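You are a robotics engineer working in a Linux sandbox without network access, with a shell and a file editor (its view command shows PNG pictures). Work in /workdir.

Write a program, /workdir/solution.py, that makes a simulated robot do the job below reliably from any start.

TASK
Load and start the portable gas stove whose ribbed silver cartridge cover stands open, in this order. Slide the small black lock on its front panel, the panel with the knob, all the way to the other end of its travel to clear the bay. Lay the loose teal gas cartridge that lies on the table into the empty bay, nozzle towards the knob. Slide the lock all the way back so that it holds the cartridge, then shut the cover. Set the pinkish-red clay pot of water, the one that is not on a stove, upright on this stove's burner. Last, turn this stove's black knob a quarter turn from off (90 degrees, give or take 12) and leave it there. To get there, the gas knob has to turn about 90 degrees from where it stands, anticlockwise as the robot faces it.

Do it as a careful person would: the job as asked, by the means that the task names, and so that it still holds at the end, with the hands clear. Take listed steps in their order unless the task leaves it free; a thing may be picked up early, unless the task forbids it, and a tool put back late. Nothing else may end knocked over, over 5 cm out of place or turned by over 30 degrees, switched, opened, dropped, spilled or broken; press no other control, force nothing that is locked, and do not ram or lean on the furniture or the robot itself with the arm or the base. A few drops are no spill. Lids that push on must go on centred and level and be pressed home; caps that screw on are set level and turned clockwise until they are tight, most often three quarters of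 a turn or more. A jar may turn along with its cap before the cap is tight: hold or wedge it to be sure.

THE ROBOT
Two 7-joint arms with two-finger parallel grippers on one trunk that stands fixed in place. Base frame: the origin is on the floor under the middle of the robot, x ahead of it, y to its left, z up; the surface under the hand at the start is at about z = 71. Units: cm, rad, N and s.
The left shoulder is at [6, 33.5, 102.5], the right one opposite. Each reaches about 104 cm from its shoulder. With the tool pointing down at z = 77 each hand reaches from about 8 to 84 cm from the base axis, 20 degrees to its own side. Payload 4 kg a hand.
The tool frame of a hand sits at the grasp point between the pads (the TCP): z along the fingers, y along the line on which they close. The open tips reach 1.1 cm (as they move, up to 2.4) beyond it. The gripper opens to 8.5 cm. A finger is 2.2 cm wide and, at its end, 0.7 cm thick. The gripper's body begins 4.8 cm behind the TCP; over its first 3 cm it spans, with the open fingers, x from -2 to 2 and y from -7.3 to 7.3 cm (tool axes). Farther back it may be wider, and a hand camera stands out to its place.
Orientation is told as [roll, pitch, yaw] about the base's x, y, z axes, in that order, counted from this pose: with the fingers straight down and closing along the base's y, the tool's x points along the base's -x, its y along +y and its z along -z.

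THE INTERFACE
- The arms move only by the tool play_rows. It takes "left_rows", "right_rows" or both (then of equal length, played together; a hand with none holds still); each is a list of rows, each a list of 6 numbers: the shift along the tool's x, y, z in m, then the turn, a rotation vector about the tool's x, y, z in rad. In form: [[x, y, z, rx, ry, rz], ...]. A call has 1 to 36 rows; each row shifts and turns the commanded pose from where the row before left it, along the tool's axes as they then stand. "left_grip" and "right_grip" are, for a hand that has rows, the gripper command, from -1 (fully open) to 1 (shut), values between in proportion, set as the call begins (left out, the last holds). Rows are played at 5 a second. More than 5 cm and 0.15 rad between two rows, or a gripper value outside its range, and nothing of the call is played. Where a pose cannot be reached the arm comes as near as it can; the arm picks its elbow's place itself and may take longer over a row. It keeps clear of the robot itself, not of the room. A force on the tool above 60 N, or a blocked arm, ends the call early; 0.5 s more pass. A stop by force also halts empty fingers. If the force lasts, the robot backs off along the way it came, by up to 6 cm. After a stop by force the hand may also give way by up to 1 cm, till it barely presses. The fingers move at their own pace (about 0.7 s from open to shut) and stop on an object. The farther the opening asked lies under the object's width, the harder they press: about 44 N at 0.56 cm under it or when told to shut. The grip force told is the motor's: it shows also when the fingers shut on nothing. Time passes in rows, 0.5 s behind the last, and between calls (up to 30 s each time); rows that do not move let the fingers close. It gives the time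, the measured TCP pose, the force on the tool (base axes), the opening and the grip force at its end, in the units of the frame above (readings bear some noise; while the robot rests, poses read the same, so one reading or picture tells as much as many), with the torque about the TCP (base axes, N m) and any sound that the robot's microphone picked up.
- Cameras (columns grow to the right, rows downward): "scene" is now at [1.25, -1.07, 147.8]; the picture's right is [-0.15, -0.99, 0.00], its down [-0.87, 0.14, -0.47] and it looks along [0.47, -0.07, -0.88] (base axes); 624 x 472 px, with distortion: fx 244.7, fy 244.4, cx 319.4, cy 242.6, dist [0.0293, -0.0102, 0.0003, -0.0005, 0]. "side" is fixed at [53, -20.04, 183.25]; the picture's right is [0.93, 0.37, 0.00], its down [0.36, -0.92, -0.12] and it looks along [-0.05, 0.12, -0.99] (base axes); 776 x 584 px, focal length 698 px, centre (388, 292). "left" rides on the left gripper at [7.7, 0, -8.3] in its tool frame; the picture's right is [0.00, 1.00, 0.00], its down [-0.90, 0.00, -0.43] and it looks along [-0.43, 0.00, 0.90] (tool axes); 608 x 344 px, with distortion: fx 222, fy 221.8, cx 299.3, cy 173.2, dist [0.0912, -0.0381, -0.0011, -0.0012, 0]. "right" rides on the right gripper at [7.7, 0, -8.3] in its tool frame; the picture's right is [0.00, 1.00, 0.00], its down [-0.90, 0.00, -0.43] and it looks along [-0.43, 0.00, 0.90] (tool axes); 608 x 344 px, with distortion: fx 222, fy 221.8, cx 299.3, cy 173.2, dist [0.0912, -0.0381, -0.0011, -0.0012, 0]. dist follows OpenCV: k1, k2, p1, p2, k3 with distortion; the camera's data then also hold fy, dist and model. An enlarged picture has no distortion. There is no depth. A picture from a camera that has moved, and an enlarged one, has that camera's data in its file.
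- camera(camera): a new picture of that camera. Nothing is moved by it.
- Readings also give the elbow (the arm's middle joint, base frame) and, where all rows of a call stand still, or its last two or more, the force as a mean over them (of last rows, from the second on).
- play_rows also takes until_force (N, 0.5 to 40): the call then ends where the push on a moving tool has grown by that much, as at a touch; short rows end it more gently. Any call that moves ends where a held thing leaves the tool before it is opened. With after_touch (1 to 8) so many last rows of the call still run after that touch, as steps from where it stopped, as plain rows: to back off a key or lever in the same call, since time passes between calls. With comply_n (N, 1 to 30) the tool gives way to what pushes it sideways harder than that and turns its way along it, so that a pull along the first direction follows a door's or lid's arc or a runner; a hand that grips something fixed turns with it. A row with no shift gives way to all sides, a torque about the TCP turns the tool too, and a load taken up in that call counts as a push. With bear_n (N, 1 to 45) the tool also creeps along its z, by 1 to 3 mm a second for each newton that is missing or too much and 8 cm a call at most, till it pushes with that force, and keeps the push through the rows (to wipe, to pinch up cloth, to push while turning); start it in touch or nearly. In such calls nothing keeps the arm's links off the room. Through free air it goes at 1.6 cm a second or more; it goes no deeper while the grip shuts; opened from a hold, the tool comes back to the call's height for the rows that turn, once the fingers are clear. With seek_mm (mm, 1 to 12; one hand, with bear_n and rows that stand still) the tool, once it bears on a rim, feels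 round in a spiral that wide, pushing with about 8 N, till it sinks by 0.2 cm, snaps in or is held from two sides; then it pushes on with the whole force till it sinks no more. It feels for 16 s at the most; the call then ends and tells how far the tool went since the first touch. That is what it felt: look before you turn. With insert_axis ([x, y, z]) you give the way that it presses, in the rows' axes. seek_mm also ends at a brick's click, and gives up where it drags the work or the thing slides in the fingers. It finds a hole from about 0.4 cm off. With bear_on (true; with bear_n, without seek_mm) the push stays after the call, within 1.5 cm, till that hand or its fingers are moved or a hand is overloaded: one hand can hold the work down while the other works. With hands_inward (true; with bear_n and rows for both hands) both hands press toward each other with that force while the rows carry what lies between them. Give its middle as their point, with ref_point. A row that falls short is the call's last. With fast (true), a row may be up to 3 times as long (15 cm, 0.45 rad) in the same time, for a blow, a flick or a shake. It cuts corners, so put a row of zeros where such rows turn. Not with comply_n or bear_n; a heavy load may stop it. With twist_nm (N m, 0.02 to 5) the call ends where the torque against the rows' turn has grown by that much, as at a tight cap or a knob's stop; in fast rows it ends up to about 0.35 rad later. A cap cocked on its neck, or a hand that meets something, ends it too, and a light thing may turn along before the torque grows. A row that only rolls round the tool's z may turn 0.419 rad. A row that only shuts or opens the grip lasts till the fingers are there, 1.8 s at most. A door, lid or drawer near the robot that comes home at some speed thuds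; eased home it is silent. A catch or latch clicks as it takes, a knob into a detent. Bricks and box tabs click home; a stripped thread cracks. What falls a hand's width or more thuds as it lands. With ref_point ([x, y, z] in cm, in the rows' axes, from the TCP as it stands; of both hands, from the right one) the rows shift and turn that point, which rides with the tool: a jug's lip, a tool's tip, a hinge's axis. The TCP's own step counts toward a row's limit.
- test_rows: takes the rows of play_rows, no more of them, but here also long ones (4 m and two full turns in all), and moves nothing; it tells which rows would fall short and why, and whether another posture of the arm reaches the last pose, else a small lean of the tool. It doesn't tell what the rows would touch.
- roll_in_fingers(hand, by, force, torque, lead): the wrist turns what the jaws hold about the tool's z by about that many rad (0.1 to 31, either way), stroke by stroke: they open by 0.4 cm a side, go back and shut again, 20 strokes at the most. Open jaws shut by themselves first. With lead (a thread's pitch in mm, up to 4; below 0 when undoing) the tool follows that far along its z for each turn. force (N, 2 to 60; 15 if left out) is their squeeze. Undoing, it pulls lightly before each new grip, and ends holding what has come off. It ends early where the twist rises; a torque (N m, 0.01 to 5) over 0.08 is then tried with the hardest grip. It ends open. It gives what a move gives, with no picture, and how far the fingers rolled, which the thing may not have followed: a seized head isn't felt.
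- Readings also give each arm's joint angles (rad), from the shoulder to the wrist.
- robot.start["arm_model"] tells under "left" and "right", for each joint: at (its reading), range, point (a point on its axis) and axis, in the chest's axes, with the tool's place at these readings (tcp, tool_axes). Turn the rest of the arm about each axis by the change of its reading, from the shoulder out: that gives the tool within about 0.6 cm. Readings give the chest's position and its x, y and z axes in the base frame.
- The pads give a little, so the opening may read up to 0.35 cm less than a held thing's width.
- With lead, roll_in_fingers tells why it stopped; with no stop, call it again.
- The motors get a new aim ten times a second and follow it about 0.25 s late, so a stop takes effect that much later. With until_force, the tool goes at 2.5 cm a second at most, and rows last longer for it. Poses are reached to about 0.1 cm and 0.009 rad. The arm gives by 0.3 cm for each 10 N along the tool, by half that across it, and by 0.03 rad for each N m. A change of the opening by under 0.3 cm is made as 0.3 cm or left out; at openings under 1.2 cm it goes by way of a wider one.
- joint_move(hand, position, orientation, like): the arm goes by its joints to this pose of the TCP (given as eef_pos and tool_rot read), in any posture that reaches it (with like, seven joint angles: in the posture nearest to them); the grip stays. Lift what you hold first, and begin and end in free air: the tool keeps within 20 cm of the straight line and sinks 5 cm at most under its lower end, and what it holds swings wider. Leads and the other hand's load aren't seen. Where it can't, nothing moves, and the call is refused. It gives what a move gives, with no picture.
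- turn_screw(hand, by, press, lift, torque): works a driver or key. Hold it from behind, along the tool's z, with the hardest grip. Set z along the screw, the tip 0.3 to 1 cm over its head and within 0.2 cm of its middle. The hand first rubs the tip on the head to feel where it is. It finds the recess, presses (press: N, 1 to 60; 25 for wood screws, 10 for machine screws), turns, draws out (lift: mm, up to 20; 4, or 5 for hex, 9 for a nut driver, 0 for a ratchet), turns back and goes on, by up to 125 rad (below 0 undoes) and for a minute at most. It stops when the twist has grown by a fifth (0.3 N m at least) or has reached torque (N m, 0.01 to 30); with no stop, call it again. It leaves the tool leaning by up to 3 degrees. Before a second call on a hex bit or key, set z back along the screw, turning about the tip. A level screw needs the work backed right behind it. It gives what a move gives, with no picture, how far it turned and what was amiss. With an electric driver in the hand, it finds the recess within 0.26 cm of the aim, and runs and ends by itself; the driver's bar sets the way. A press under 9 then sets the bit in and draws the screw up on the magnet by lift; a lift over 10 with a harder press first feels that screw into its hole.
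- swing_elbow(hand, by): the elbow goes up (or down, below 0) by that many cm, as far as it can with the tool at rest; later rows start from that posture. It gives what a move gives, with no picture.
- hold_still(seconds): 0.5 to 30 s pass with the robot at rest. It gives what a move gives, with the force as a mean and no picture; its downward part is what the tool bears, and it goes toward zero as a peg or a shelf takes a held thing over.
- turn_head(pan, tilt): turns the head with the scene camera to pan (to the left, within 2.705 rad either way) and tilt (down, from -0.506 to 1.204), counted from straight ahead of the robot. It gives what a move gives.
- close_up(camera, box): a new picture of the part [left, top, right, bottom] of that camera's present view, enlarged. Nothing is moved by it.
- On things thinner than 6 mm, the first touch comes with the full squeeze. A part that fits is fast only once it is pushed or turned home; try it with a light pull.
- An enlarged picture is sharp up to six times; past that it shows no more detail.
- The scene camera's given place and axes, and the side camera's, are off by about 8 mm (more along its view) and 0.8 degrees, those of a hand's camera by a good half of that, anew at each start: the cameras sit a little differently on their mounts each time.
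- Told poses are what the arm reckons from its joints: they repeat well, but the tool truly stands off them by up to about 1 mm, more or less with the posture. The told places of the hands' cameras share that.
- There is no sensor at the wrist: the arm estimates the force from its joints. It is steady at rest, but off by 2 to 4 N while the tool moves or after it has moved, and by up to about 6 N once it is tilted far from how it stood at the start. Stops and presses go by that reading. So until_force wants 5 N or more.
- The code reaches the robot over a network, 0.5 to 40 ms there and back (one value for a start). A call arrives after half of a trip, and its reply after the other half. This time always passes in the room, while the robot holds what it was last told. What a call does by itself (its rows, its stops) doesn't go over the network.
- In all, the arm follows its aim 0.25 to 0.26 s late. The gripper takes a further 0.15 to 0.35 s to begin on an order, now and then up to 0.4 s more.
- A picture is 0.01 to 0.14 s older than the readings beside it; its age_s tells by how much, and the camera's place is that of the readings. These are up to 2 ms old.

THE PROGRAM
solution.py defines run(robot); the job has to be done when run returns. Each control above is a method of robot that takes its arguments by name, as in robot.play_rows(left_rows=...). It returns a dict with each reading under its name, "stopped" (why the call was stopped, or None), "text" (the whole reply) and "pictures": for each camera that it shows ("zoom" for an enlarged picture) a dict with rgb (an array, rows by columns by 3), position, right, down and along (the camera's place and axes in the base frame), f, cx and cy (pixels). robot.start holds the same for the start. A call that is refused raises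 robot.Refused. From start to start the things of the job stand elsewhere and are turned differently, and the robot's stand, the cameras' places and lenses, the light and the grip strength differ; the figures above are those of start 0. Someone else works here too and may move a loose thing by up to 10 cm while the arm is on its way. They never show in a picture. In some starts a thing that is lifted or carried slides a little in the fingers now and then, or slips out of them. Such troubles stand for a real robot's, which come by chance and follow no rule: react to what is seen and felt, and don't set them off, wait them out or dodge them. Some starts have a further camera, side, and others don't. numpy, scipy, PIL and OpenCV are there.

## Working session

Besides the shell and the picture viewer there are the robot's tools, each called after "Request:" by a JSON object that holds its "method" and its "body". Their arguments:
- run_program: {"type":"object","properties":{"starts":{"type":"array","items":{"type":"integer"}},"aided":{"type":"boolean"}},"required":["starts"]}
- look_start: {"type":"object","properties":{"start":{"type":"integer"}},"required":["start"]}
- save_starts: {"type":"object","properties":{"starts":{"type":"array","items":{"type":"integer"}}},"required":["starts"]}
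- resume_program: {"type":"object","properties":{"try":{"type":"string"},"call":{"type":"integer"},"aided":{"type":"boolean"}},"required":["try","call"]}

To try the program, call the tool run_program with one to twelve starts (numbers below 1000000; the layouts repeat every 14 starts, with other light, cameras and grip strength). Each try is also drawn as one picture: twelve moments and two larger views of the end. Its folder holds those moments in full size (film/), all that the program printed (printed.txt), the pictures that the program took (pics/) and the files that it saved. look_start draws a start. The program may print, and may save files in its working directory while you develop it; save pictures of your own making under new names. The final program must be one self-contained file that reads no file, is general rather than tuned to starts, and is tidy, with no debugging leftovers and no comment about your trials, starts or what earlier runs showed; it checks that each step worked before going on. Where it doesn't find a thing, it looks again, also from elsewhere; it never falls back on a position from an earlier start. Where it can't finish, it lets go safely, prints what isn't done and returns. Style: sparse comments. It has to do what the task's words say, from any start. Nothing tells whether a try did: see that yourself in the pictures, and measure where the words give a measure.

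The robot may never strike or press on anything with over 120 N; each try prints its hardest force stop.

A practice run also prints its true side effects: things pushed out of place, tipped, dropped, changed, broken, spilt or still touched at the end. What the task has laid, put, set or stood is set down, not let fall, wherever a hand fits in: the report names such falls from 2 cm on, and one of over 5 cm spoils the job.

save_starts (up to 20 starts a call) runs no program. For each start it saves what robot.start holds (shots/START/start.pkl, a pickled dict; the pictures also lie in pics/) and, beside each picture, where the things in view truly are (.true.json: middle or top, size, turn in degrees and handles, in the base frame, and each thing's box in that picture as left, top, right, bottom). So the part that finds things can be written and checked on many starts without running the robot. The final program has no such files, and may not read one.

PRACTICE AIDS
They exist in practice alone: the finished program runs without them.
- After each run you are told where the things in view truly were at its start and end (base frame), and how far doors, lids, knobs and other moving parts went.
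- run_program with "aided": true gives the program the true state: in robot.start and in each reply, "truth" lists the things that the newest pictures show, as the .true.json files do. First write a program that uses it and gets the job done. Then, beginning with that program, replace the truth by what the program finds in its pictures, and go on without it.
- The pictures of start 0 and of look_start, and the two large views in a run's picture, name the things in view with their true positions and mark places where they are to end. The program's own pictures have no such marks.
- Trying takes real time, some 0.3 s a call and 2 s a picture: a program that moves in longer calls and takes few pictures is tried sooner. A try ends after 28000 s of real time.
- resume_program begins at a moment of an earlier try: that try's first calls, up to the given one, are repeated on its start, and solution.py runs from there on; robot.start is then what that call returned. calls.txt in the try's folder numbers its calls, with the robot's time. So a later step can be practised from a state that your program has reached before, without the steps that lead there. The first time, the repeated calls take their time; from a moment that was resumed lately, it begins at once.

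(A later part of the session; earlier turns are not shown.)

```bash
cd /workdir; ls; cat build.sh; wc -l src/*; cat src/a_see.py
```

```text
build.sh
dev
pics
runs
shots
solution.py
src
start0
cd /workdir
if [ "$1" = final ]; then cat src/a_see.py src/b_act.py > solution.py; else cat src/a_see.py src/b_act.py src/z_dev.py > solution.py; fi
python -c "import solution" && wc -l solution.py
  408 src/a_see.py
  511 src/b_act.py
   55 src/z_dev.py
  974 total
"""Load and light a portable gas stove with the right arm.

Lengths are in cm, angles in degrees, poses are 4x4 matrices.
Stove frame: origin on the table under the bay's centre line, level with the burner;
x from the front panel to the back, y from the bay to the burner, z up.
Cartridge frame: origin at its middle, x toward the nozzle.
Pot frame: origin under its foot, x through its ears.
"""
from collections import namedtuple

import cv2
import numpy as np
from numpy.linalg import inv, norm
from scipy.ndimage import gaussian_filter1d, map_coordinates
from scipy.optimize import least_squares
from scipy.spatial.transform import Rotation

TABLE_ABOUT = 71.0
GUARD_X, GUARD_Y, GUARD_TOP = (-13.03, 13.0), (4.73, 29.63), 13.37
BURNER = (0.0, 17.2, 9.9)
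BAY_MIDDLE = (1.06, 0.0, 5.15)
LOCK_HOLDING, LOCK_CLEAR = 5.45, 9.65
HINGE = (1.0, -4.17, 4.2)
COVER_TOP = 8.9
KNOB_HEIGHT, KNOB_FACE, KNOB_LENGTH = 5.13, -15.9, 4.6
CARTRIDGE_RADIUS, CARTRIDGE_HALF, LABEL_ENDS = 3.2, 10.15, (-7.0, 4.35)
POT_RADIUS, POT_RIM, EAR_REACH, EAR_HALF_ANGLE = 9.95, 6.7, 1.25, 27
WIDE_OPEN = 8.52


# ---------------------------------------------------------------- poses

def at(x=0.0, y=0.0, z=0.0):
    pose = np.eye(4)
    pose[:3, 3] = x, y, z
    return pose


def turn(axes, degrees):
    pose = np.eye(4)
    pose[:3, :3] = Rotation.from_euler(axes, degrees, degrees=True).as_matrix()
    return pose


def nudge(change):
    pose = at(*change[:3])
    pose[:3, :3] = cv2.Rodrigues(np.radians(change[3:]))[0]
    return pose


def moved(pose, points):
    return np.asarray(points, float) @ pose[:3, :3].T + pose[:3, 3]


def distance(a, b):
    return norm(a[:3, 3] - b[:3, 3])


def angle_between(a, b):
    return np.degrees(Rotation.from_matrix(a[:3, :3].T @ b[:3, :3]).magnitude())


def heading(direction):
    return np.degrees(np.arctan2(direction[1], direction[0]))


def grid(xs, ys, zs):
    return np.stack(np.meshgrid(xs, ys, zs, indexing="ij"), -1).astype(float)


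def fingertip(opening):
    """How far the tips reach beyond the TCP; the fingers swing on 5.7 cm links."""
    return np.sqrt(5.715 ** 2 - (opening / 2 - 0.5) ** 2) - 3.2


DOWN = turn("y", 180)
PAD_SIDE = at(1.1) @ turn("xz", [90, 90])


# ---------------------------------------------------------------- pictures

def colour_map(rgb, name):
    """About 1 where the picture has the named colour and 0 where it has not."""
    r, g, b = np.moveaxis(rgb.astype(np.float32), -1, 0)
    total = r + g + b + 40
    usual = np.median(total)
    if name == "dark":
        return 1.5 - total / (0.5 * usual)
    if name == "grey":
        return (b - 0.5 * r) / (0.12 * usual)
    if name == "orange":
        return (r - b) / (0.2 * usual)
    if name == "blue":
        return ((b - r) / total - 0.08) / 0.15
    if name == "flame":
        return (b - r) / (0.25 * usual)
    if name == "teal":
        teal = (np.minimum(g, b) - r) / total / 0.15
        return cv2.morphologyEx(teal, cv2.MORPH_CLOSE, np.ones((5, 5)))
    return (np.minimum(r - g, 0.5 * (r - g) + 2 * (b - g)) / total - 0.02) / 0.1


class View:
    def __init__(self, picture, tool=None):
        self.rgb, self.tool = picture["rgb"], tool
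        self.pose = at(*picture["position"])
        axes = np.column_stack([picture[key] for key in ("right", "down", "along")])
        self.pose[:3, :3] = Rotation.from_matrix(axes).as_matrix()
        self.focal = np.array([picture["f"], picture.get("fy", picture["f"])])
        self.centre = np.array([picture["cx"], picture["cy"]]) - 0.5
        self.lens = picture.get("dist", np.zeros(5))
        self.clear = np.zeros(self.rgb.shape[:2], np.uint8)
        self.clear[3:-3, 3:-3] = 1
        self.maps = {}

    def project(self, pose, points):
        local = moved(inv(self.pose) @ pose, points)
        x, y = np.moveaxis(local[..., :2] / np.maximum(local[..., 2:], 0.1), -1, 0).clip(-9, 9)
        k1, k2, p1, p2, k3 = self.lens
        r2 = np.minimum(x * x + y * y, 2.8)
        gain = 1 + r2 * (k1 + r2 * (k2 + r2 * k3))
        bent = [x * gain + 2 * p1 * x * y + p2 * (r2 + 2 * x * x),
                y * gain + 2 * p2 * x * y + p1 * (r2 + 2 * y * y)]
        return np.stack(bent, -1) * self.focal + self.centre

    def correct(self, mount):
        self.pose = self.tool @ mount @ inv(self.tool) @ self.pose

    def hide_fingers(self, opening):
        half, tip = opening / 2, fingertip(opening)
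        pad = [(half, tip), (half + 1.4, tip - 0.6), (half + 1.5, tip - 4.5), (half, tip - 4.5)]
        links = [(half - 0.2, tip - 4), (half + 3, tip - 4.2), (7.3, -6), (0, -6)]
        for side in (-1, 1):
            for outline, depth in ((pad, 1.3), (links, 2.0)):
                corners = [(x, side * y, z) for y, z in outline for x in (-depth, depth)]
                hull = cv2.convexHull(np.int32(self.project(self.tool, corners)))
                cv2.fillConvexPoly(self.clear, hull, 0)
        self.clear = cv2.erode(self.clear, np.ones((5, 5), np.uint8))

    def read(self, colour, pixels):
        """The colour's strength at these pixels; NaN where they are out of sight."""
        if colour not in self.maps:
            self.maps[colour] = colour_map(self.rgb, colour)
        where = [pixels[..., 1], pixels[..., 0]]
        seen = map_coordinates(self.clear, where, order=0) > 0
        return np.where(seen, map_coordinates(self.maps[colour], where, order=1), np.nan)

    def sample(self, colour, pose, points):
        return self.read(colour, self.project(pose, points))

    def share(self, colour, pose, points):
        return np.mean(self.sample(colour, pose, points) > 0.5)


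# ---------------------------------------------------------------- outlines

# The colour lies inside the edge, or along it where the edge is a thin stripe.
Edge = namedtuple("Edge", "points outward colour stripe", defaults=[False])


def polygon(corners, colour, spacing):
    corners = np.array(corners, float)
    edges = []
    for a, b in zip(corners, np.roll(corners, -1, 0)):
        count = max(2, round(norm(b - a) / spacing))
        points = np.linspace(a, b, count + 2)[1:-1]
        outward = (a + b) / 2 - corners.mean(0)
        edges.append(Edge(points, np.tile(outward / norm(outward), (count, 1)), colour))
    return edges


def around_x(angles):
    return np.column_stack([0 * angles, np.cos(angles), np.sin(angles)])


def pad_outline(opening):
    """The grey side faces of both pads, in the frame PAD_SIDE."""
    inner, outer = opening / 2 + 0.19, opening / 2 + 0.72
    base, tip = fingertip(opening) - 3.76, fingertip(opening) - 0.3
    corners = np.array([(inner, base, 0), (outer, base, 0), (outer, tip, 0), (inner, tip, 0)])
    return [edge for side in (-1, 1) for edge in polygon(corners * [side, 1, 1], "grey", 0.2)]


def guard_outline():
    (front, back), (right, left) = GUARD_X, GUARD_Y
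    corners = [(front, right), (back, right), (back, left), (front, left)]
    return polygon([(x, y, GUARD_TOP) for x, y in corners], "dark", 0.8)


def stove_outline(eye):
    """From above, the wind guard's rim; from the front, the blue sign and the knob's ring."""
    if eye[0] > -24:
        return guard_outline()
    sign = [(11.65, 2.85), (25.0, 2.85), (25.0, 4.6), (11.65, 4.6)]
    radial = around_x(np.arctan2(eye[2] - KNOB_HEIGHT, eye[1]) + np.linspace(-1.5, 1.5, 50))
    ring = Edge(2.36 * radial + (-13.05, 0.04, KNOB_HEIGHT), radial, "orange", True)
    return polygon([(-12.9, y, z) for y, z in sign], "blue", 0.4) + [ring]


def label_outline(eye):
    """The cartridge's teal label: both flanks and the halves of its ends that face the eye."""
    facing = np.arctan2(eye[2], eye[1])
    half = np.arccos(min(0.9, CARTRIDGE_RADIUS / norm(eye[1:])))
    along = np.linspace(*LABEL_ENDS, 32)[1:-1, None] * [1, 0, 0]
    edges = [Edge(along + CARTRIDGE_RADIUS * radial, np.tile(radial, (30, 1)), "teal")
             for radial in around_x(facing + np.array([-half, half]))]
    arc = CARTRIDGE_RADIUS * around_x(facing + np.linspace(-0.8, 0.8, 20) * half)
    for end in LABEL_ENDS:
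        edges.append(Edge(arc + (end, 0, 0), np.tile([np.sign(end), 0, 0], (20, 1)), "teal"))
    return edges


def pot_outline(eye, ears=True):
    """The rim, less the near stretch where the belly stands out past it."""
    lean = norm(eye[:2]) - POT_RADIUS - 0.5 * (eye[2] - POT_RIM)
    skipped = np.clip(8 * lean, 0, 60)
    angles = heading(eye) + np.linspace(skipped, 360 - skipped, 100)
    off_ear = ((angles + 90) % 180 - 90) / EAR_HALF_ANGLE
    radius = POT_RADIUS + ears * EAR_REACH * np.maximum(1 - off_ear ** 2, 0) ** 0.7
    radial = np.roll(around_x(np.radians(angles)), -1, 1)
    return [Edge(radial * radius[:, None] + (0, 0, POT_RIM), radial, "red")]


def cover_outline(eye):
    """The red patches on the shut cover."""
    patches = [((-6.7, -4.1), (-1.4, 3.5)), ((3.5, 6.5), (-1.4, -0.2)), ((7.1, 10.6), (1.4, 3.5))]
    return [edge for (x0, x1), (y0, y1) in patches for edge in polygon(
        [(x, y, COVER_TOP) for x, y in ((x0, y0), (x1, y0), (x1, y1), (x0, y1))], "orange", 0.3)]


def mark_outline(eye):
    points = np.linspace((KNOB_FACE, 0, 0.8), (KNOB_FACE, 0, 1.8), 12)
    return [Edge(points, np.tile([0, 1, 0], (12, 1)), "orange", True)]


# ---------------------------------------------------------------- matching

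def search(view, edges, frames, span, step, gap):
    """Slides a flat outline over each frame's xy plane; gives the best contrast and its pose."""
    points = np.vstack([edge.points for edge in edges])
    outward = np.vstack([edge.outward for edge in edges])
    middle = points.mean(0)
    size = int(np.abs(points - middle).max() / step + gap / step) + 2
    kernel = np.zeros((2 * size + 1, 2 * size + 1), np.float32)
    for sign in (1, -1):
        cells = np.rint((points - middle - sign * gap * outward)[:, :2] / step).astype(int) + size
        np.add.at(kernel, tuple(cells.T), sign / len(points))
    ticks = step * np.arange(-int(span / step) - size, int(span / step) + size + 1)
    plane = grid(ticks, ticks, [0])[:, :, 0]
    best = (0.0, frames[0])
    for frame in frames:
        flat = np.nan_to_num(view.sample(edges[0].colour, frame, plane + middle)).clip(0, 1)
        score = cv2.filter2D(cv2.blur(flat, (3, 3)), -1, kernel)[size:-size, size:-size]
        i, j = np.unravel_index(score.argmax(), score.shape)
        if score[i, j] > best[0]:
            best = (score[i, j], frame @ at(ticks[i + size], ticks[j + size]))
    return best


def snap(view, pose, edge, reach):
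    """Looks across an edge for its place in the picture: pixels, normals, found, in sight."""
    pixels = view.project(pose, edge.points)
    along = np.gradient(pixels, axis=0)
    along /= norm(along, axis=1, keepdims=True) + 1e-9
    across = along[:, ::-1] * [1, -1]
    outward = view.project(pose, edge.points + 0.1 * edge.outward) - pixels
    across *= np.sign((across * outward).sum(1, keepdims=True))
    margin = 24 if edge.stripe else 12
    offsets = np.arange(-4 * reach - margin, 4 * reach + margin + 1) / 4
    scan = pixels[:, None] + offsets[:, None] * across[:, None]
    profile = np.mean([view.read(edge.colour, scan + k * along[:, None]) for k in (-1, 0, 1)], 0)
    if edge.stripe:
        strength = -130 * gaussian_filter1d(profile, 8, order=2, truncate=3, mode="nearest")
    else:
        strength = -12 * gaussian_filter1d(profile, 4, order=1, truncate=3, mode="nearest")
    strength, offsets = strength[:, margin:-margin], offsets[margin:-margin]
    in_sight = np.isfinite(strength[:, len(offsets) // 2])
    strength = np.nan_to_num(strength) * (1 - 0.4 * (offsets / reach) ** 2)
    peak = strength.argmax(1)
    found = in_sight & (strength.max(1) > 0.12) & (np.abs(offsets[peak]) < reach)
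    return pixels + offsets[peak, None] * across, across, found, in_sight


def fit(sightings, place, spread, reaches=(8, 5, 3, 3)):
    """Adjusts the numbers that place(numbers, view) turns into a pose till the outlines match.

    sightings are (view, outline) pairs; spread tells how far from zero each number may lie.
    Gives the numbers and the share of the outlines in sight that matches.
    """
    scaled = np.zeros(len(spread))
    for reach in reaches:
        matches, in_sight = [], 0
        for view, outline in sightings:
            pose = place(scaled * spread, view)
            snaps = [(edge.points, *snap(view, pose, edge, reach))
                     for edge in outline((inv(pose) @ view.pose)[:3, 3])]
            points, pixels, across, found, seen = map(np.concatenate, zip(*snaps))
            matches.append((view, points[found], pixels[found], across[found]))
            in_sight += seen.sum()

        def misses(scaled):
            return np.concatenate([
                ((view.project(place(scaled * spread, view), points) - pixels) * across).sum(1)
                for view, points, pixels, across in matches])

        scaled = least_squares(lambda x: np.r_[misses(x), x], scaled,
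                               loss="cauchy", f_scale=reach / 4).x
    return scaled * spread, np.sum(np.abs(misses(scaled)) < 1.5) / max(in_sight, 20)


def fit_pose(sightings, guess, spread, **options):
    change, support = fit(sightings, lambda change, view: guess @ nudge(change), spread, **options)
    return guess @ nudge(change), support


def mount_by_pads(views, openings):
    """The hand camera's correction, in the tool frame, that lays the pads on their pictures."""
    tool = views[0].tool
    planes = [tool @ PAD_SIDE @ at(z=depth) for depth in np.arange(-1.8, 1.9, 0.1)]
    _, guess = search(views[0], pad_outline(openings[0]), planes, 2.2, 0.05, 0.13)
    sightings = [(view, lambda eye, opening=opening: pad_outline(opening))
                 for view, opening in zip(views, openings)]
    pads, support = fit_pose(sightings, guess, [1, 1, 1, 0.1, 0.1, 0.1], reaches=(4, 3, 2))
    return PAD_SIDE @ inv(pads) @ tool, support


def fit_stove_and_mount(views, guess):
    """The pads leave the camera's turn about them open; views of the level stove settle it."""
    def twist(change):
        return at(1.1) @ nudge([0, 0, 0, *change[4:]]) @ at(-1.1)

    def stove(change):
        return guess @ at(*change[:3]) @ turn("z", change[3])

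    change, support = fit([(view, stove_outline) for view in views],
                          lambda change, view: view.tool @ inv(view.tool @ twist(change)) @ stove(change),
                          [1, 1, 1, 2, 0.2, 0.2, 0.2])
    return stove(change), twist(change), support


def spot_stove(view, near, span, heights, yaws):
    frames = [near @ at(0, BURNER[1], z) @ turn("z", yaw) @ at(y=-BURNER[1])
              for z in heights for yaw in yaws]
    contrast, pose = search(view, guard_outline(), frames, span, 0.5, 0.9)
    return pose if contrast > 0.4 else None


def spot_cartridge(view, near, span):
    flat = [(LABEL_ENDS[0], -3.2, 0), (LABEL_ENDS[1], -3.2, 0),
            (LABEL_ENDS[1], 3.2, 0), (LABEL_ENDS[0], 3.2, 0)]
    frames = [at(*near) @ turn("z", yaw) for yaw in range(0, 180, 6)]
    contrast, pose = search(view, polygon(flat, "teal", 0.4), frames, span, 0.4, 0.9)
    if contrast < 0.35:
        return None
    nose = grid(np.linspace(8.3, 9.4, 6), [-0.4, 0, 0.4], [0])
    ways = [pose, pose @ at(sum(LABEL_ENDS)) @ turn("z", 180)]
    return min(ways, key=lambda way: np.nan_to_num(view.sample("orange", way, nose), nan=1).mean())


def spot_pot(view, near, span):
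    rim = pot_outline(np.array([0, 0, 99]), ears=False)
    contrast, pose = search(view, rim, [at(*near)], span, 0.4, 1.2)
    return pose if contrast > 0.55 else None


def cover_frame(stove, angle):
    return stove @ at(*HINGE) @ turn("x", angle) @ inv(at(*HINGE))


def knob_frame(stove, angle):
    return stove @ at(z=KNOB_HEIGHT) @ turn("x", -angle)


def lock_place(view, stove):
    """Where along the panel the lock's black tab stands out against the table, or None."""
    places = np.arange(LOCK_HOLDING - 0.6, LOCK_CLEAR + 0.6, 0.05)
    across = np.arange(-1.2, 1.21, 0.1)
    weights = np.where(np.abs(across) < 0.75, 1 / 15, -1 / 10)
    strip = grid([-14.7, -14.45, -14.2], across, [6.0])[:, :, 0]
    contrast = np.nan_to_num([view.sample("dark", stove @ at(y=y), strip).mean(0) @ weights
                              for y in places])
    return places[contrast.argmax()] if contrast.max() > 0.15 else None


def cover_angle(view, stove):
    """How far a nearly shut cover stands open, or None."""
    (angle,), support = fit([(view, cover_outline)], lambda x, view: cover_frame(stove, x[0]), [5])
    return angle if support > 0.5 else None


def knob_angle(view, stove):
    """The turn of the knob's orange mark from off, or None."""
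    def contrast(angle):
        strip = grid([KNOB_FACE], [-0.4, 0, 0.4], np.linspace(0.8, 1.8, 8))[0]
        left, middle, right = view.sample("orange", knob_frame(stove, angle), strip)
        return np.nan_to_num(middle - np.maximum(left, right)).mean()

    guess = max(range(-8, 110, 2), key=contrast)
    change, support = fit([(view, mark_outline)],
                          lambda x, view: knob_frame(stove, guess + x[0]) @ at(y=x[1]),
                          [10, 0.2], reaches=(4, 3))
    return guess + change[0] if contrast(guess) > 0.15 and support > 0.45 else None


def flame_seen(view, stove):
    radial = np.roll(around_x(np.radians(np.arange(0, 360, 2))), -1, 1)
    ring = [radial * radius + (0, BURNER[1], z) for radius in (3.5, 4, 4.5, 5) for z in (7.5, 8.2, 8.9)]
    return np.sum(view.sample("flame", stove, ring) > 0.5)
```

```bash
cd /workdir; cat src/b_act.py; cat src/z_dev.py
```

```text
# ---------------------------------------------------------------- the arm

class Unfinished(Exception):
    pass


def back(pose, length):
    return pose @ at(z=-length)


def raised(pose, height):
    return at(z=max(0.0, height - pose[2, 3])) @ pose


def by_tips(pose, opening):
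    """The TCP's pose that puts the fingertips at this one."""
    return back(pose, fingertip(opening))


def stretch(pose):
    """How far the wrist is from the right shoulder."""
    return norm(back(pose, 31)[:3, 3] - SHOULDER)


def row(start, end):
    step = inv(start) @ end
    return [*(step[:3, 3] / 100).tolist(), *Rotation.from_matrix(step[:3, :3]).as_rotvec().tolist()]


def eased(start, end, speed):
    """Poses from start to end, one a row, setting off and arriving gently."""
    change = np.array(row(start, end))
    change = np.r_[100 * change[:3], np.degrees(change[3:])]
    rows = max(norm(change[:3]) * 5 / speed, norm(change[3:]) / min(7.5, 1.5 + 0.4 * speed))
    count = int(np.clip(np.ceil(rows * np.pi / 2), 1, 34))
    return [start @ nudge(change * (1 - np.cos(np.pi * k / count)) / 2) for k in range(1, count + 1)]


class Arm:
    def __init__(self, robot, side):
        self.robot, self.side, self.reading = robot, side, robot.start

    @property
    def pose(self):
        angles = np.degrees(self.reading[f"{self.side}_tool_rot"])
        return at(*self.reading[f"{self.side}_eef_pos"]) @ turn("xyz", angles) @ DOWN

    @property
    def opening(self):
        return self.reading[f"{self.side}_gripper_width"]

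    def play(self, rows, opening=None, **options):
        if opening is not None:
            options[f"{self.side}_grip"] = float(np.clip(1 - 2 * opening / WIDE_OPEN, -1, 1))
        self.reading = self.robot.play_rows(**{f"{self.side}_rows": rows}, **options)

    def grip(self, opening):
        self.play([[0.0] * 6], opening)

    def move(self, *poses, speed=22.0, **options):
        """Goes through the poses at up to speed cm/s; tells whether it got to the last."""
        path = [self.pose]
        for pose in poses:
            path += eased(path[-1], pose, speed)
        rows = [row(a, b) for a, b in zip(path, path[1:])] + [[0.0] * 6]
        for first in range(0, len(rows), 36):
            self.play(rows[first:first + 36], **options)
            if self.reading["stopped"]:
                return False
        return distance(self.pose, poses[-1]) < 2 and angle_between(self.pose, poses[-1]) < 5

    def reach(self, *poses, **options):
        if not self.move(*poses, **options):
            raise Unfinished(self.reading["stopped"] or "a pose is out of the arm's reach")

    def can_reach(self, *poses):
        rows = [row(a, b) for a, b in zip((self.pose, *poses), poses)]
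        return "fall short" not in self.robot.test_rows(**{f"{self.side}_rows": rows})["text"]

    def swing(self, pose, **options):
        """Goes to a pose in free air, by the joints where the straight way fails."""
        if not self.can_reach(pose):
            angles = Rotation.from_matrix(pose[:3, :3] @ DOWN[:3, :3]).as_euler("xyz")
            self.reading = self.robot.joint_move(hand=self.side, position=pose[:3, 3].tolist(),
                                                 orientation=angles.tolist())
        self.reach(pose, **options)


# ---------------------------------------------------------------- the job

SHOULDER = np.array([6.0, -33.5, 102.5])
LONGEST_STRETCH = 70.5
CLEAR_HEIGHT = 23.0
LEFT_ASIDE = at(35, 45, 112) @ DOWN
RIGHT_ASIDE = at(38, -45, 108) @ DOWN
OVERVIEW = at(-10, 3, 25) @ turn("x", 6) @ DOWN
FRONT_VIEW = at(-20.5, 5, 14) @ turn("y", -22) @ DOWN
CARTRIDGE_GRIP = at(-7.8, 0, 1.3) @ turn("x", 180)


def aimed(target, away, slant, yaw=0.0):
    """The tool's pose that shows the target from away cm off and slant degrees off the vertical."""
    camera = at(7.7, 0, -8.3) @ turn("y", -25.5)
    return at(*target) @ turn("z", yaw) @ turn("y", -slant) @ DOWN @ at(z=-away) @ inv(camera)


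def pot_grips(pot):
    """Grips on the pot's wall that are clear of the ears and within reach, the easiest first."""
    grips = []
    for bearing in range(-200, -69, 10):
        off_ear = abs((bearing - heading(pot[:, 0]) + 90) % 180 - 90)
        wall = at(*pot[:3, 3]) @ turn("z", bearing) @ at(8.9, 0, 5.4) @ turn("z", 90)
        for lean in (14, 20, 26):
            for pitch in (-30, -15, 0, 15, 30, 40):
                grip = wall @ turn("x", lean) @ turn("y", -pitch) @ DOWN
                cost = (abs(pitch) / 12 + lean / 5 + abs(bearing + 125) / 30
                        + max(0, 60 - off_ear) / 10 + max(0, stretch(grip) - 66) / 3)
                if off_ear > EAR_HALF_ANGLE + 14 and stretch(grip) < LONGEST_STRETCH:
                    grips.append((cost, bearing, grip))
    return [entry[1:] for entry in sorted(grips, key=lambda entry: entry[0])]


class Job:
    def __init__(self, robot):
        self.robot = robot
        self.arm = Arm(robot, "right")
        self.mount = np.eye(4)
        self.table = TABLE_ABOUT
        self.stove = self.rim = self.overview = None
        self.taken_from = None

    # ---- looking

    def look(self):
        self.arm.reading = self.robot.camera(camera="right")
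        view = View(self.arm.reading["pictures"]["right"], self.arm.pose)
        view.correct(self.mount)
        view.hide_fingers(self.arm.opening)
        return view

    def travel(self, pose, **options):
        """Takes the empty hand to a pose, over the top of the stove."""
        height = self.table + CLEAR_HEIGHT
        if self.arm.pose[2, 3] < height - 2:
            self.arm.move(raised(self.arm.pose, height))
        self.arm.swing(raised(pose, height), **options)
        if pose[2, 3] < height:
            self.arm.reach(pose)

    def look_from(self, pose):
        self.travel(pose, opening=WIDE_OPEN)
        return self.look()

    def survey(self):
        """Views of the table: by the head, then with the hand out of its way, then by the hand."""
        def scene():
            return View(self.robot.camera(camera="scene")["pictures"]["scene"])

        yield scene()
        self.travel(RIGHT_ASIDE)
        for pan in (-0.5, 0.5, 0.0):
            self.robot.turn_head(pan=pan, tilt=0.95)
            yield scene()
        for y in (-30, 0, 20):
            yield self.look_from(aimed((62, y, self.table), 48, 35))

    def calibrate(self):
        for y in (0, 12, 24):
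            self.arm.swing(at(y=y) @ RIGHT_ASIDE, opening=WIDE_OPEN)
            views, openings = [], []
            for opening in (WIDE_OPEN, 2.2):
                self.arm.grip(opening)
                self.arm.reading = self.robot.camera(camera="right")
                views.append(View(self.arm.reading["pictures"]["right"], self.arm.pose))
                openings.append(self.arm.opening)
            self.mount, support = mount_by_pads(views, openings)
            if support > 0.7:
                return
        raise Unfinished("the hand camera does not show the fingers")

    def find_stove(self):
        for view in self.survey():
            guess = spot_stove(view, at(60, -15, self.table), 50, (-8, -4, 0, 4, 8), range(-45, 46, 3))
            if guess is not None and self.measure_stove(guess):
                return
        raise Unfinished("the stove was not found")

    def measure_stove(self, guess):
        above = self.look_from(guess @ OVERVIEW)
        guess = spot_stove(above, guess, 12, range(-5, 6), range(-12, 13, 2))
        if guess is None:
            return False
        guess, _ = fit_pose([(above, stove_outline)], guess, [1, 1, 1, 0, 0, 2])
        front = self.look_from(guess @ FRONT_VIEW)
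        stove, twist, support = fit_stove_and_mount([above, front], guess)
        if support < 0.6:
            return False
        above.correct(twist)
        self.stove, self.table, self.mount, self.overview = stove, stove[2, 3], twist @ self.mount, above
        self.rim, _ = fit_pose([(above, stove_outline)], stove, [1, 1, 0, 0, 0, 2])
        return True

    def inspect(self):
        """Looks at the stove from above, and measures it anew if it has moved."""
        self.overview = self.look_from(self.stove @ OVERVIEW)
        rim, support = fit_pose([(self.overview, stove_outline)], self.rim, [1, 1, 0, 0, 0, 2])
        if support < 0.4 or distance(rim, self.rim) > 0.3 or angle_between(rim, self.rim) > 1:
            if not self.measure_stove(self.stove):
                self.find_stove()

    def prepare(self):
        Arm(self.robot, "left").move(LEFT_ASIDE)
        self.robot.turn_head(pan=0.0, tilt=0.95)
        self.calibrate()
        self.find_stove()

    # ---- the lock

    def slide_lock(self, goal):
        opening, way = 2.7, np.sign(goal - (LOCK_HOLDING + LOCK_CLEAR) / 2)

        def astride(y):
            return by_tips(self.stove @ at(-14.4, y, 5.2) @ turn("y", -38) @ DOWN, opening)

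        for attempt in range(4):
            place = lock_place(self.overview, self.stove)
            if place is not None:
                self.travel(back(astride(place), 4.5), opening=opening)
                if self.arm.move(astride(place), speed=5, until_force=8):
                    self.arm.move(astride(goal + way * (0.95 + 0.15 * attempt)), speed=5, until_force=14)
                    self.arm.move(self.arm.pose @ at(y=-0.6 * way), speed=5)
                self.arm.move(back(self.arm.pose, 4.5), speed=12)
            self.inspect()
            place = lock_place(self.overview, self.stove)
            if place is not None and way * (goal - place) < 0.3:
                return
        raise Unfinished("the lock did not reach the end of its travel")

    # ---- the cartridge

    def see_cartridge(self, view, guess):
        """The cartridge's pose where this view shows it lying near the guess, or None."""
        pose, support = fit_pose([(view, label_outline)], guess, [1, 1, 0.1, 0, 0, 4],
                                 reaches=(12, 6, 3, 3))
        return pose if support > 0.5 else None

    def find_cartridge(self):
        height = self.table + CARTRIDGE_RADIUS
        for view in self.survey():
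            guess = spot_cartridge(view, (60, -15, height), 50)
            if guess is None:
                continue
            view = self.look_from(aimed(guess[:3, 3] + (3, 0, 0), 30, 10))
            guess = spot_cartridge(view, guess[:3, 3], 18)
            pose = None if guess is None else self.see_cartridge(view, guess)
            if pose is not None:
                return pose
        raise Unfinished("the cartridge was not found")

    def still_there(self, cartridge):
        pose = self.see_cartridge(self.look(), cartridge)
        return pose if pose is not None and distance(pose, cartridge) < 0.7 else None

    def cartridge_in_hand(self):
        """The held cartridge's pose in the tool frame, or None."""
        if not 5.8 < self.arm.opening < 6.8:
            return None
        view = self.look()
        pose, support = fit_pose([(view, label_outline)], view.tool @ inv(CARTRIDGE_GRIP),
                                 [1, 0.1, 0.7, 0, 6, 1], reaches=(30, 15, 6, 4))
        return inv(view.tool) @ pose if support > 0.4 else None

    def take_cartridge(self):
        cartridge = self.find_cartridge()
        self.travel(back(cartridge @ CARTRIDGE_GRIP, 10), opening=WIDE_OPEN)
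        cartridge = self.still_there(cartridge)
        if cartridge is None:
            return False
        grip = cartridge @ CARTRIDGE_GRIP
        if not self.arm.move(grip, speed=8, until_force=10) or self.still_there(cartridge) is None:
            self.arm.move(back(self.arm.pose, 10))
            return False
        self.arm.grip(0)
        self.taken_from = grip, WIDE_OPEN
        self.arm.reach(back(grip, 3), speed=8)
        return True

    def put_back(self):
        """Sets what the hand holds down where it was taken, and lets go."""
        (grip, opening), self.taken_from = self.taken_from, None
        if self.arm.opening > 0.2:
            if distance(self.arm.pose, grip) > 5:
                height = self.table + CLEAR_HEIGHT
                self.arm.move(raised(self.arm.pose, height), speed=12)
                self.arm.move(raised(grip, height), speed=12)
                self.arm.move(at(z=4) @ grip, speed=12)
            self.arm.move(at(z=-0.3) @ grip, speed=4, until_force=9)
        self.arm.grip(opening)
        self.arm.move(back(self.arm.pose, 8), speed=12)

    def lay_cartridge(self):
        """Nose first, with the hand leaning away from the wind guard and above the bay's walls."""
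        laid = (self.stove @ at(-9.3, -0.3, 4.2) @ turn("y", -12) @ turn("x", 20)
                @ turn("z", 180) @ at(-CARTRIDGE_HALF))
        upward = self.stove[:3, :3] @ (0, -0.2, 1)
        held = inv(CARTRIDGE_GRIP)
        self.arm.reach(raised(self.arm.pose, self.table + CLEAR_HEIGHT), speed=15)
        for height in (15, 8):
            self.arm.reach(at(*height * upward) @ laid @ inv(held), speed=15)
            held = self.cartridge_in_hand()
            if held is None:
                return False
        goal = laid @ inv(held)
        self.arm.reach(at(*6 * upward) @ goal, speed=8)
        self.arm.move(goal, speed=4, until_force=7)
        if distance(self.arm.pose, goal) > 1.2:
            self.arm.move(at(*10 * upward) @ goal, speed=8)
            return False
        self.arm.grip(6.9)
        self.taken_from = None
        self.arm.move(at(*3 * upward) @ self.arm.pose, speed=4, until_force=10)
        self.arm.reach(at(*12 * upward) @ goal, speed=12)
        return True

    def cartridge_seated(self):
        seat = self.stove @ at(*BAY_MIDDLE) @ turn("z", 180)
        pose, support = fit_pose([(self.overview, label_outline)], seat, [1, 0.5, 0.5, 0, 2, 2])
        return support > 0.4 and distance(pose, seat) < 1.0 and angle_between(pose, seat) < 5

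    def load_cartridge(self):
        for _ in range(6):
            if not self.take_cartridge():
                continue
            if self.cartridge_in_hand() is None or not self.lay_cartridge():
                self.put_back()
            self.inspect()
            if self.cartridge_seated():
                return
        raise Unfinished("the cartridge does not lie in the bay")

    # ---- the cover

    def shut_cover(self):
        def pushing(angle, gap):
            point = moved(cover_frame(self.stove, angle), (HINGE[0], 0.83, COVER_TOP + gap))
            lean = turn("x", 25 + 0.15 * angle)
            return by_tips(self.stove @ at(*moved(inv(self.stove), point)) @ lean @ DOWN, 0)

        for attempt in range(3):
            self.travel(pushing(100, 2.5), opening=0)
            self.arm.move(*[pushing(angle, 0.5) for angle in range(100, 9, -10)], speed=7, until_force=12)
            self.arm.move(pushing(-4 - 2 * attempt, 0.5), speed=3, until_force=6)
            self.inspect()
            angle = cover_angle(self.overview, self.stove)
            if angle is not None and angle < 3:
                return
        raise Unfinished("the cover is not shut")

    # ---- the pot

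    def see_pot(self, view, near, span):
        guess = spot_pot(view, near, span)
        if guess is None:
            return None
        fits = [fit_pose([(view, pot_outline)], guess @ turn("z", yaw), [1.5, 1.5, 0.05, 0, 0, 15],
                         reaches=(12, 6, 3)) for yaw in range(0, 180, 20)]
        pose, support = max(fits, key=lambda entry: entry[1])
        return pose if support > 0.55 else None

    def view_pot(self, foot):
        rim = foot + (0, 0, POT_RIM)
        yaw = min(heading(rim - SHOULDER), 10)
        poses = [aimed(rim, 33, slant, yaw) @ turn("y", -6) for slant in range(20, 61, 5)]
        view = self.look_from(next((pose for pose in poses if stretch(pose) < 68), poses[-1]))
        return self.see_pot(view, foot, 16)

    def find_pot(self):
        for view in self.survey():
            guess = spot_pot(view, (60, -10, self.table), 48)
            pose = None if guess is None else self.view_pot(guess[:3, 3])
            if pose is not None:
                return pose
        raise Unfinished("the pot was not found")

    def pot_still_there(self, pot):
        pose, support = fit_pose([(self.look(), pot_outline)], pot, [1, 1, 0.05, 0, 0, 2],
                                 reaches=(16, 8, 4))
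        return support > 0.4 and distance(pose, pot) < 1.2

    def carry_pot(self, pot):
        height = max(self.table + GUARD_TOP + 3, pot[2, 3] + 1)
        for bearing, grip in pot_grips(pot)[:8]:
            held = inv(at(*pot[:3, 3]) @ turn("z", bearing)) @ grip
            goal = at(*moved(self.stove, BURNER)) @ turn("z", np.clip(bearing, -150, -110)) @ held
            lifted = at(-3, 0, height - pot[2, 3]) @ grip
            over = at(z=height - self.table - BURNER[2]) @ goal
            if self.arm.can_reach(back(grip, 8), grip, lifted, over, goal, back(goal, 8)):
                break
        else:
            raise Unfinished("the pot is out of reach")
        self.arm.reach(back(grip, 8), opening=4)
        if not self.pot_still_there(pot):
            return
        if not self.arm.move(grip, speed=6, until_force=8) or not self.pot_still_there(pot):
            self.arm.move(back(self.arm.pose, 8), speed=12)
            return
        self.arm.grip(0)
        self.taken_from = grip, 4
        for pose, speed in ((at(z=2) @ grip, 3), (lifted, 10), (over, 14), (at(z=2) @ goal, 6)):
            self.arm.reach(pose, speed=speed)
            if not 0.25 < self.arm.opening < 1.5:
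                return self.put_back()
        self.arm.move(at(z=-0.3) @ goal, speed=2, until_force=11)
        self.arm.grip(4)
        self.taken_from = None
        self.arm.reach(back(self.arm.pose, 8), speed=10)

    def set_pot(self):
        burner = moved(self.stove, BURNER)
        for _ in range(6):
            self.carry_pot(self.find_pot())
            self.inspect()
            pot = self.view_pot(burner)
            if pot is not None and norm(pot[:3, 3] - burner) < 1.5:
                return
        raise Unfinished("the pot does not stand on the burner")

    # ---- the knob

    def read_knob(self):
        view = self.look_from(self.stove @ at(y=-3) @ FRONT_VIEW)
        stove, support = fit_pose([(view, stove_outline)], self.stove, [0.1, 0.3, 0.1, 0, 0, 0.3])
        if support > 0.6:
            self.stove = stove
        return knob_angle(view, self.stove)

    def holding_knob(self, angle):
        fin = knob_frame(self.stove, angle - 90) @ at(-15.4) @ turn("y", -15) @ DOWN
        return by_tips(fin @ at(z=1.3), KNOB_LENGTH)

    def push_knob(self, start):
        """The hand cannot follow the whole turn; a fingertip first tips the fin nearly level."""
        def pushing(angle, gap=0.6):
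            point = moved(inv(self.stove) @ knob_frame(self.stove, angle), (-15.6, -gap, 1.7))
            return by_tips(self.stove @ at(*point) @ turn("yx", [-15, 5]) @ DOWN @ at(y=-0.65), 0)

        self.travel(back(pushing(start, 1.5), 5), opening=0)
        if self.arm.move(pushing(start, 1.5), speed=6, until_force=8):
            self.arm.move(*[pushing(angle) for angle in np.linspace(start, 81, 9)], speed=4)
        self.arm.move(at(z=2) @ self.arm.pose, back(self.holding_knob(77), 4), speed=10)

    def twist_knob(self, angle):
        """Holds the fin by its ends, turns it through the igniter and back to a quarter turn."""
        if self.arm.move(self.holding_knob(angle), speed=6, until_force=10):
            self.arm.grip(0)
            if abs(self.arm.opening - KNOB_LENGTH) < 0.5:
                self.arm.move(self.holding_knob(96), self.holding_knob(90), speed=5)
            self.arm.grip(5.8)
        self.arm.move(back(self.arm.pose, 6), speed=8)

    def light(self):
        angle = self.read_knob()
        for _ in range(4):
            if angle is not None:
                if angle < 62:
                    self.push_knob(max(angle, 0))
                else:
                    self.travel(back(self.holding_knob(angle), 4))
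                self.arm.grip(5.8)
                angle = knob_angle(self.look(), self.stove)
                if angle is not None and angle >= 62:
                    self.twist_knob(angle)
            angle = self.read_knob()
            if angle is not None and abs(angle - 90) < 6 and self.burning():
                return
        raise Unfinished("the stove is not lit with its knob at a quarter turn")

    def burning(self):
        flame = moved(self.stove, (-3, BURNER[1], 8.5))
        for slant in (48, 42):
            view = self.look_from(aimed(flame, 33, slant, heading(self.stove[:, 0])))
            if flame_seen(view, self.stove) > 10:
                return True
        return False

    def stand_clear(self):
        if self.taken_from is not None:
            self.put_back()
        self.arm.move(raised(self.arm.pose, self.table + CLEAR_HEIGHT))
        self.arm.move(RIGHT_ASIDE, opening=WIDE_OPEN)


def run(robot):
    job = Job(robot)
    steps = [("find the stove", job.prepare),
             ("slide the lock clear", lambda: job.slide_lock(LOCK_CLEAR)),
             ("lay the cartridge in the bay", job.load_cartridge),
             ("slide the lock back", lambda: job.slide_lock(LOCK_HOLDING)),
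             ("shut the cover", job.shut_cover),
             ("set the pot on the burner", job.set_pot),
             ("turn the knob", job.light)]
    try:
        while steps:
            steps[0][1]()
            steps.pop(0)
        print("Done.")
    except (Unfinished, robot.Refused) as trouble:
        print(f"Stopped: {trouble}. Not done: {', '.join(name for name, _ in steps)}.")
    job.stand_clear()


# ======== development harness
import pickle as _pk, sys as _sys, functools as _ft, os as _os
_LOG=[]; _T=[0]; _N=[0]; _TR={}
def _say(*a): _LOG.append('%5.1f #%d '%(_T[0],_N[0])+' '.join(str(x) for x in a))
def _f(x):
    if isinstance(x,np.ndarray) and x.shape==(4,4):
        return '[%.2f %.2f %.2f | %.1f %.1f %.1f]'%(*x[:3,3],*Rotation.from_matrix(x[:3,:3]).as_euler('xyz',degrees=True))
    if isinstance(x,np.ndarray): return str(np.round(x,2).tolist())
    if isinstance(x,(tuple,list)): return '('+' '.join(_f(y) for y in x)+')'
    if isinstance(x,(float,np.floating)): return '%.2f'%x
    return str(x)
_D=[0]
def _wrap(f,name,quiet=False):
    @_ft.wraps(f)
    def g(*a,**k):
        if quiet: _D[0]+=1
        try: r=f(*a,**k)
        finally:
            if quiet: _D[0]-=1
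        if _D[0]==0: _say(name,_f(r))
        return r
    return g
for _n in ('fit_pose','search'): globals()[_n]=_wrap(globals()[_n],_n)
for _n in ('mount_by_pads','fit_stove_and_mount','lock_place','cover_angle','knob_angle','flame_seen'): globals()[_n]=_wrap(globals()[_n],_n,True)
for _n in ('see_pot',): setattr(Job,_n,_wrap(getattr(Job,_n),_n,True))
for _n in [n for n in vars(Job) if not n.startswith('_') and n not in('look','travel','look_from','survey','see_pot','holding_knob','see_cartridge','still_there')]: setattr(Job,_n,_wrap(getattr(Job,_n),'== '+_n))
class _Rec:
    def __init__(s,r): s._r=r; s.start=s._strip(r.start); s.Refused=r.Refused; s.calls=[('start',{},r.start)]
    def _strip(s,d): return {k:v for k,v in d.items() if k!='truth'}
    def __getattr__(s,n):
        def g(**k):
            _N[0]+=1
            try: d=getattr(s._r,n)(**k)
            except s.Refused as e:
                s.calls.append((n,k,{'refused':str(e)})); _say('REFUSED',n,e); raise
            s.calls.append((n,k,d)); _T[0]=d.get('clock',_T[0])
            if n=='play_rows' and 'right_rows' in k:
                x=[l for l in d['text'].split('\n') if 'heard' in l or 'out of reach' in l]
                _say('  rows',len(k['right_rows']),{a:b for a,b in k.items() if a!='right_rows'} or '',d['right_eef_pos'],'F',d['right_contact_force'],'w',d['right_gripper_width'],'q',np.round(d['right_joint angles'],1).tolist(),(d['stopped'] or '')[:90],*x)
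            elif n=='test_rows':
                if 'short' in d['text']: _say('  TEST',d['text'][:250])
            elif n=='camera':
                t=d.get('truth') or []
                _say('  camera',k['camera'],*['%s=%s'%(o['name'].split()[-1],o['now'] if 'now' in o else (o.get('centre'),o.get('yaw'),o.get('tilt'))) for o in t if o['name'] in('cartridge lock','gas cartridge','cartridge cover','clay pot','gas knob','wind guard') and _TR.get(o['name'])!=(_TR.update({o['name']:(v:=(o.get('now'),o.get('centre'),o.get('yaw')))}) or v)])
            elif n!='play_rows': _say('  '+n,k)
            return s._strip(d)
        return g
_run=run
def run(robot):
    rec=_Rec(robot)
    try: _run(rec)
    finally:
        open('log.txt','w').write('\n'.join(_LOG)+'\n'); _pk.dump(rec.calls,open('calls.pkl','wb'))
```

```bash
cd /workdir; sh build.sh; cat dev/t1.py; cat dev/mont.py; ls runs; df -h . | tail -1
```

```text
974 solution.py
exec(open('/workdir/dev/m2.py').read())
import importlib.util,sys,time,json,glob
sp=importlib.util.spec_from_file_location('s','/workdir/src/a_see.py'); s=importlib.util.module_from_spec(sp); sp.loader.exec_module(s)
def T(p,R):
    M=np.eye(4);M[:3,:3]=R;M[:3,3]=p;return M
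def vec(M): return np.r_[M[:3,3],np.degrees(Rot.from_matrix(M[:3,:3]).as_rotvec())]
def V(n,run='004'):
    p=pickle.load(open(f'/workdir/runs/{run}_start0/{n}.pkl','rb')); return s.View(p,T(*tool(View(p))))
E0d=np.r_[E0[:3],np.degrees(E0[3:])]
def draw(v,pose,outline,k=2):
    im=cv2.resize(v.rgb,None,fx=k,fy=k,interpolation=cv2.INTER_CUBIC); im=(255*(im/255)**.7).astype(np.uint8)
    c=cv2.resize(v.clear,None,fx=k,fy=k); im[cv2.Canny(c*255,10,20)>0]=(255,0,255)
    for e in outline((np.linalg.inv(pose)@v.pose)[:3,3]):
        q,n,f,seen=s.snap(v,pose,e,3); p=v.project(pose,e.points)
        for a,b,ff,ss in zip(p,q,f,seen):
            if ss: cv2.circle(im,tuple(np.int32(((a+.5)*k-.5)*16)),20,(0,255,0) if ff and np.linalg.norm(a-b)<1.5 else (255,255,0) if ff else (255,0,0),-1,cv2.LINE_AA,4)
    return im
def truth(st):
    D={}
    for f in glob.glob(f'/workdir/shots/{st}/pics/*.true.json'):
        d=json.load(open(f))
        for t in (d if isinstance(d,list) else d['things']): D[t['name']]=t
    return D
import sys
from PIL import Image
def mont(out,files,cols=2,w=None):
    ims=[Image.open(f).convert('RGB') for f in files]
    if w: ims=[i.resize((w,int(i.height*w/i.width)),Image.LANCZOS) for i in ims]
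    W=max(i.width for i in ims);H=max(i.height for i in ims)
    M=Image.new('RGB',(W*cols,H*((len(ims)+cols-1)//cols)))
    for j,i in enumerate(ims): M.paste(i,((j%cols)*W,(j//cols)*H))
    M.save(out); print(M.size,[i.size for i in ims])
if __name__=='__main__':
    mont(sys.argv[1],sys.argv[4:],int(sys.argv[2]),int(sys.argv[3]) or None)
002_start0
003_start0
004_start0
005_start0
006_start0
007_start0
008_start0
009_start0
010_start0
/dev/vda        252G  1.7G   80G   3% /
```

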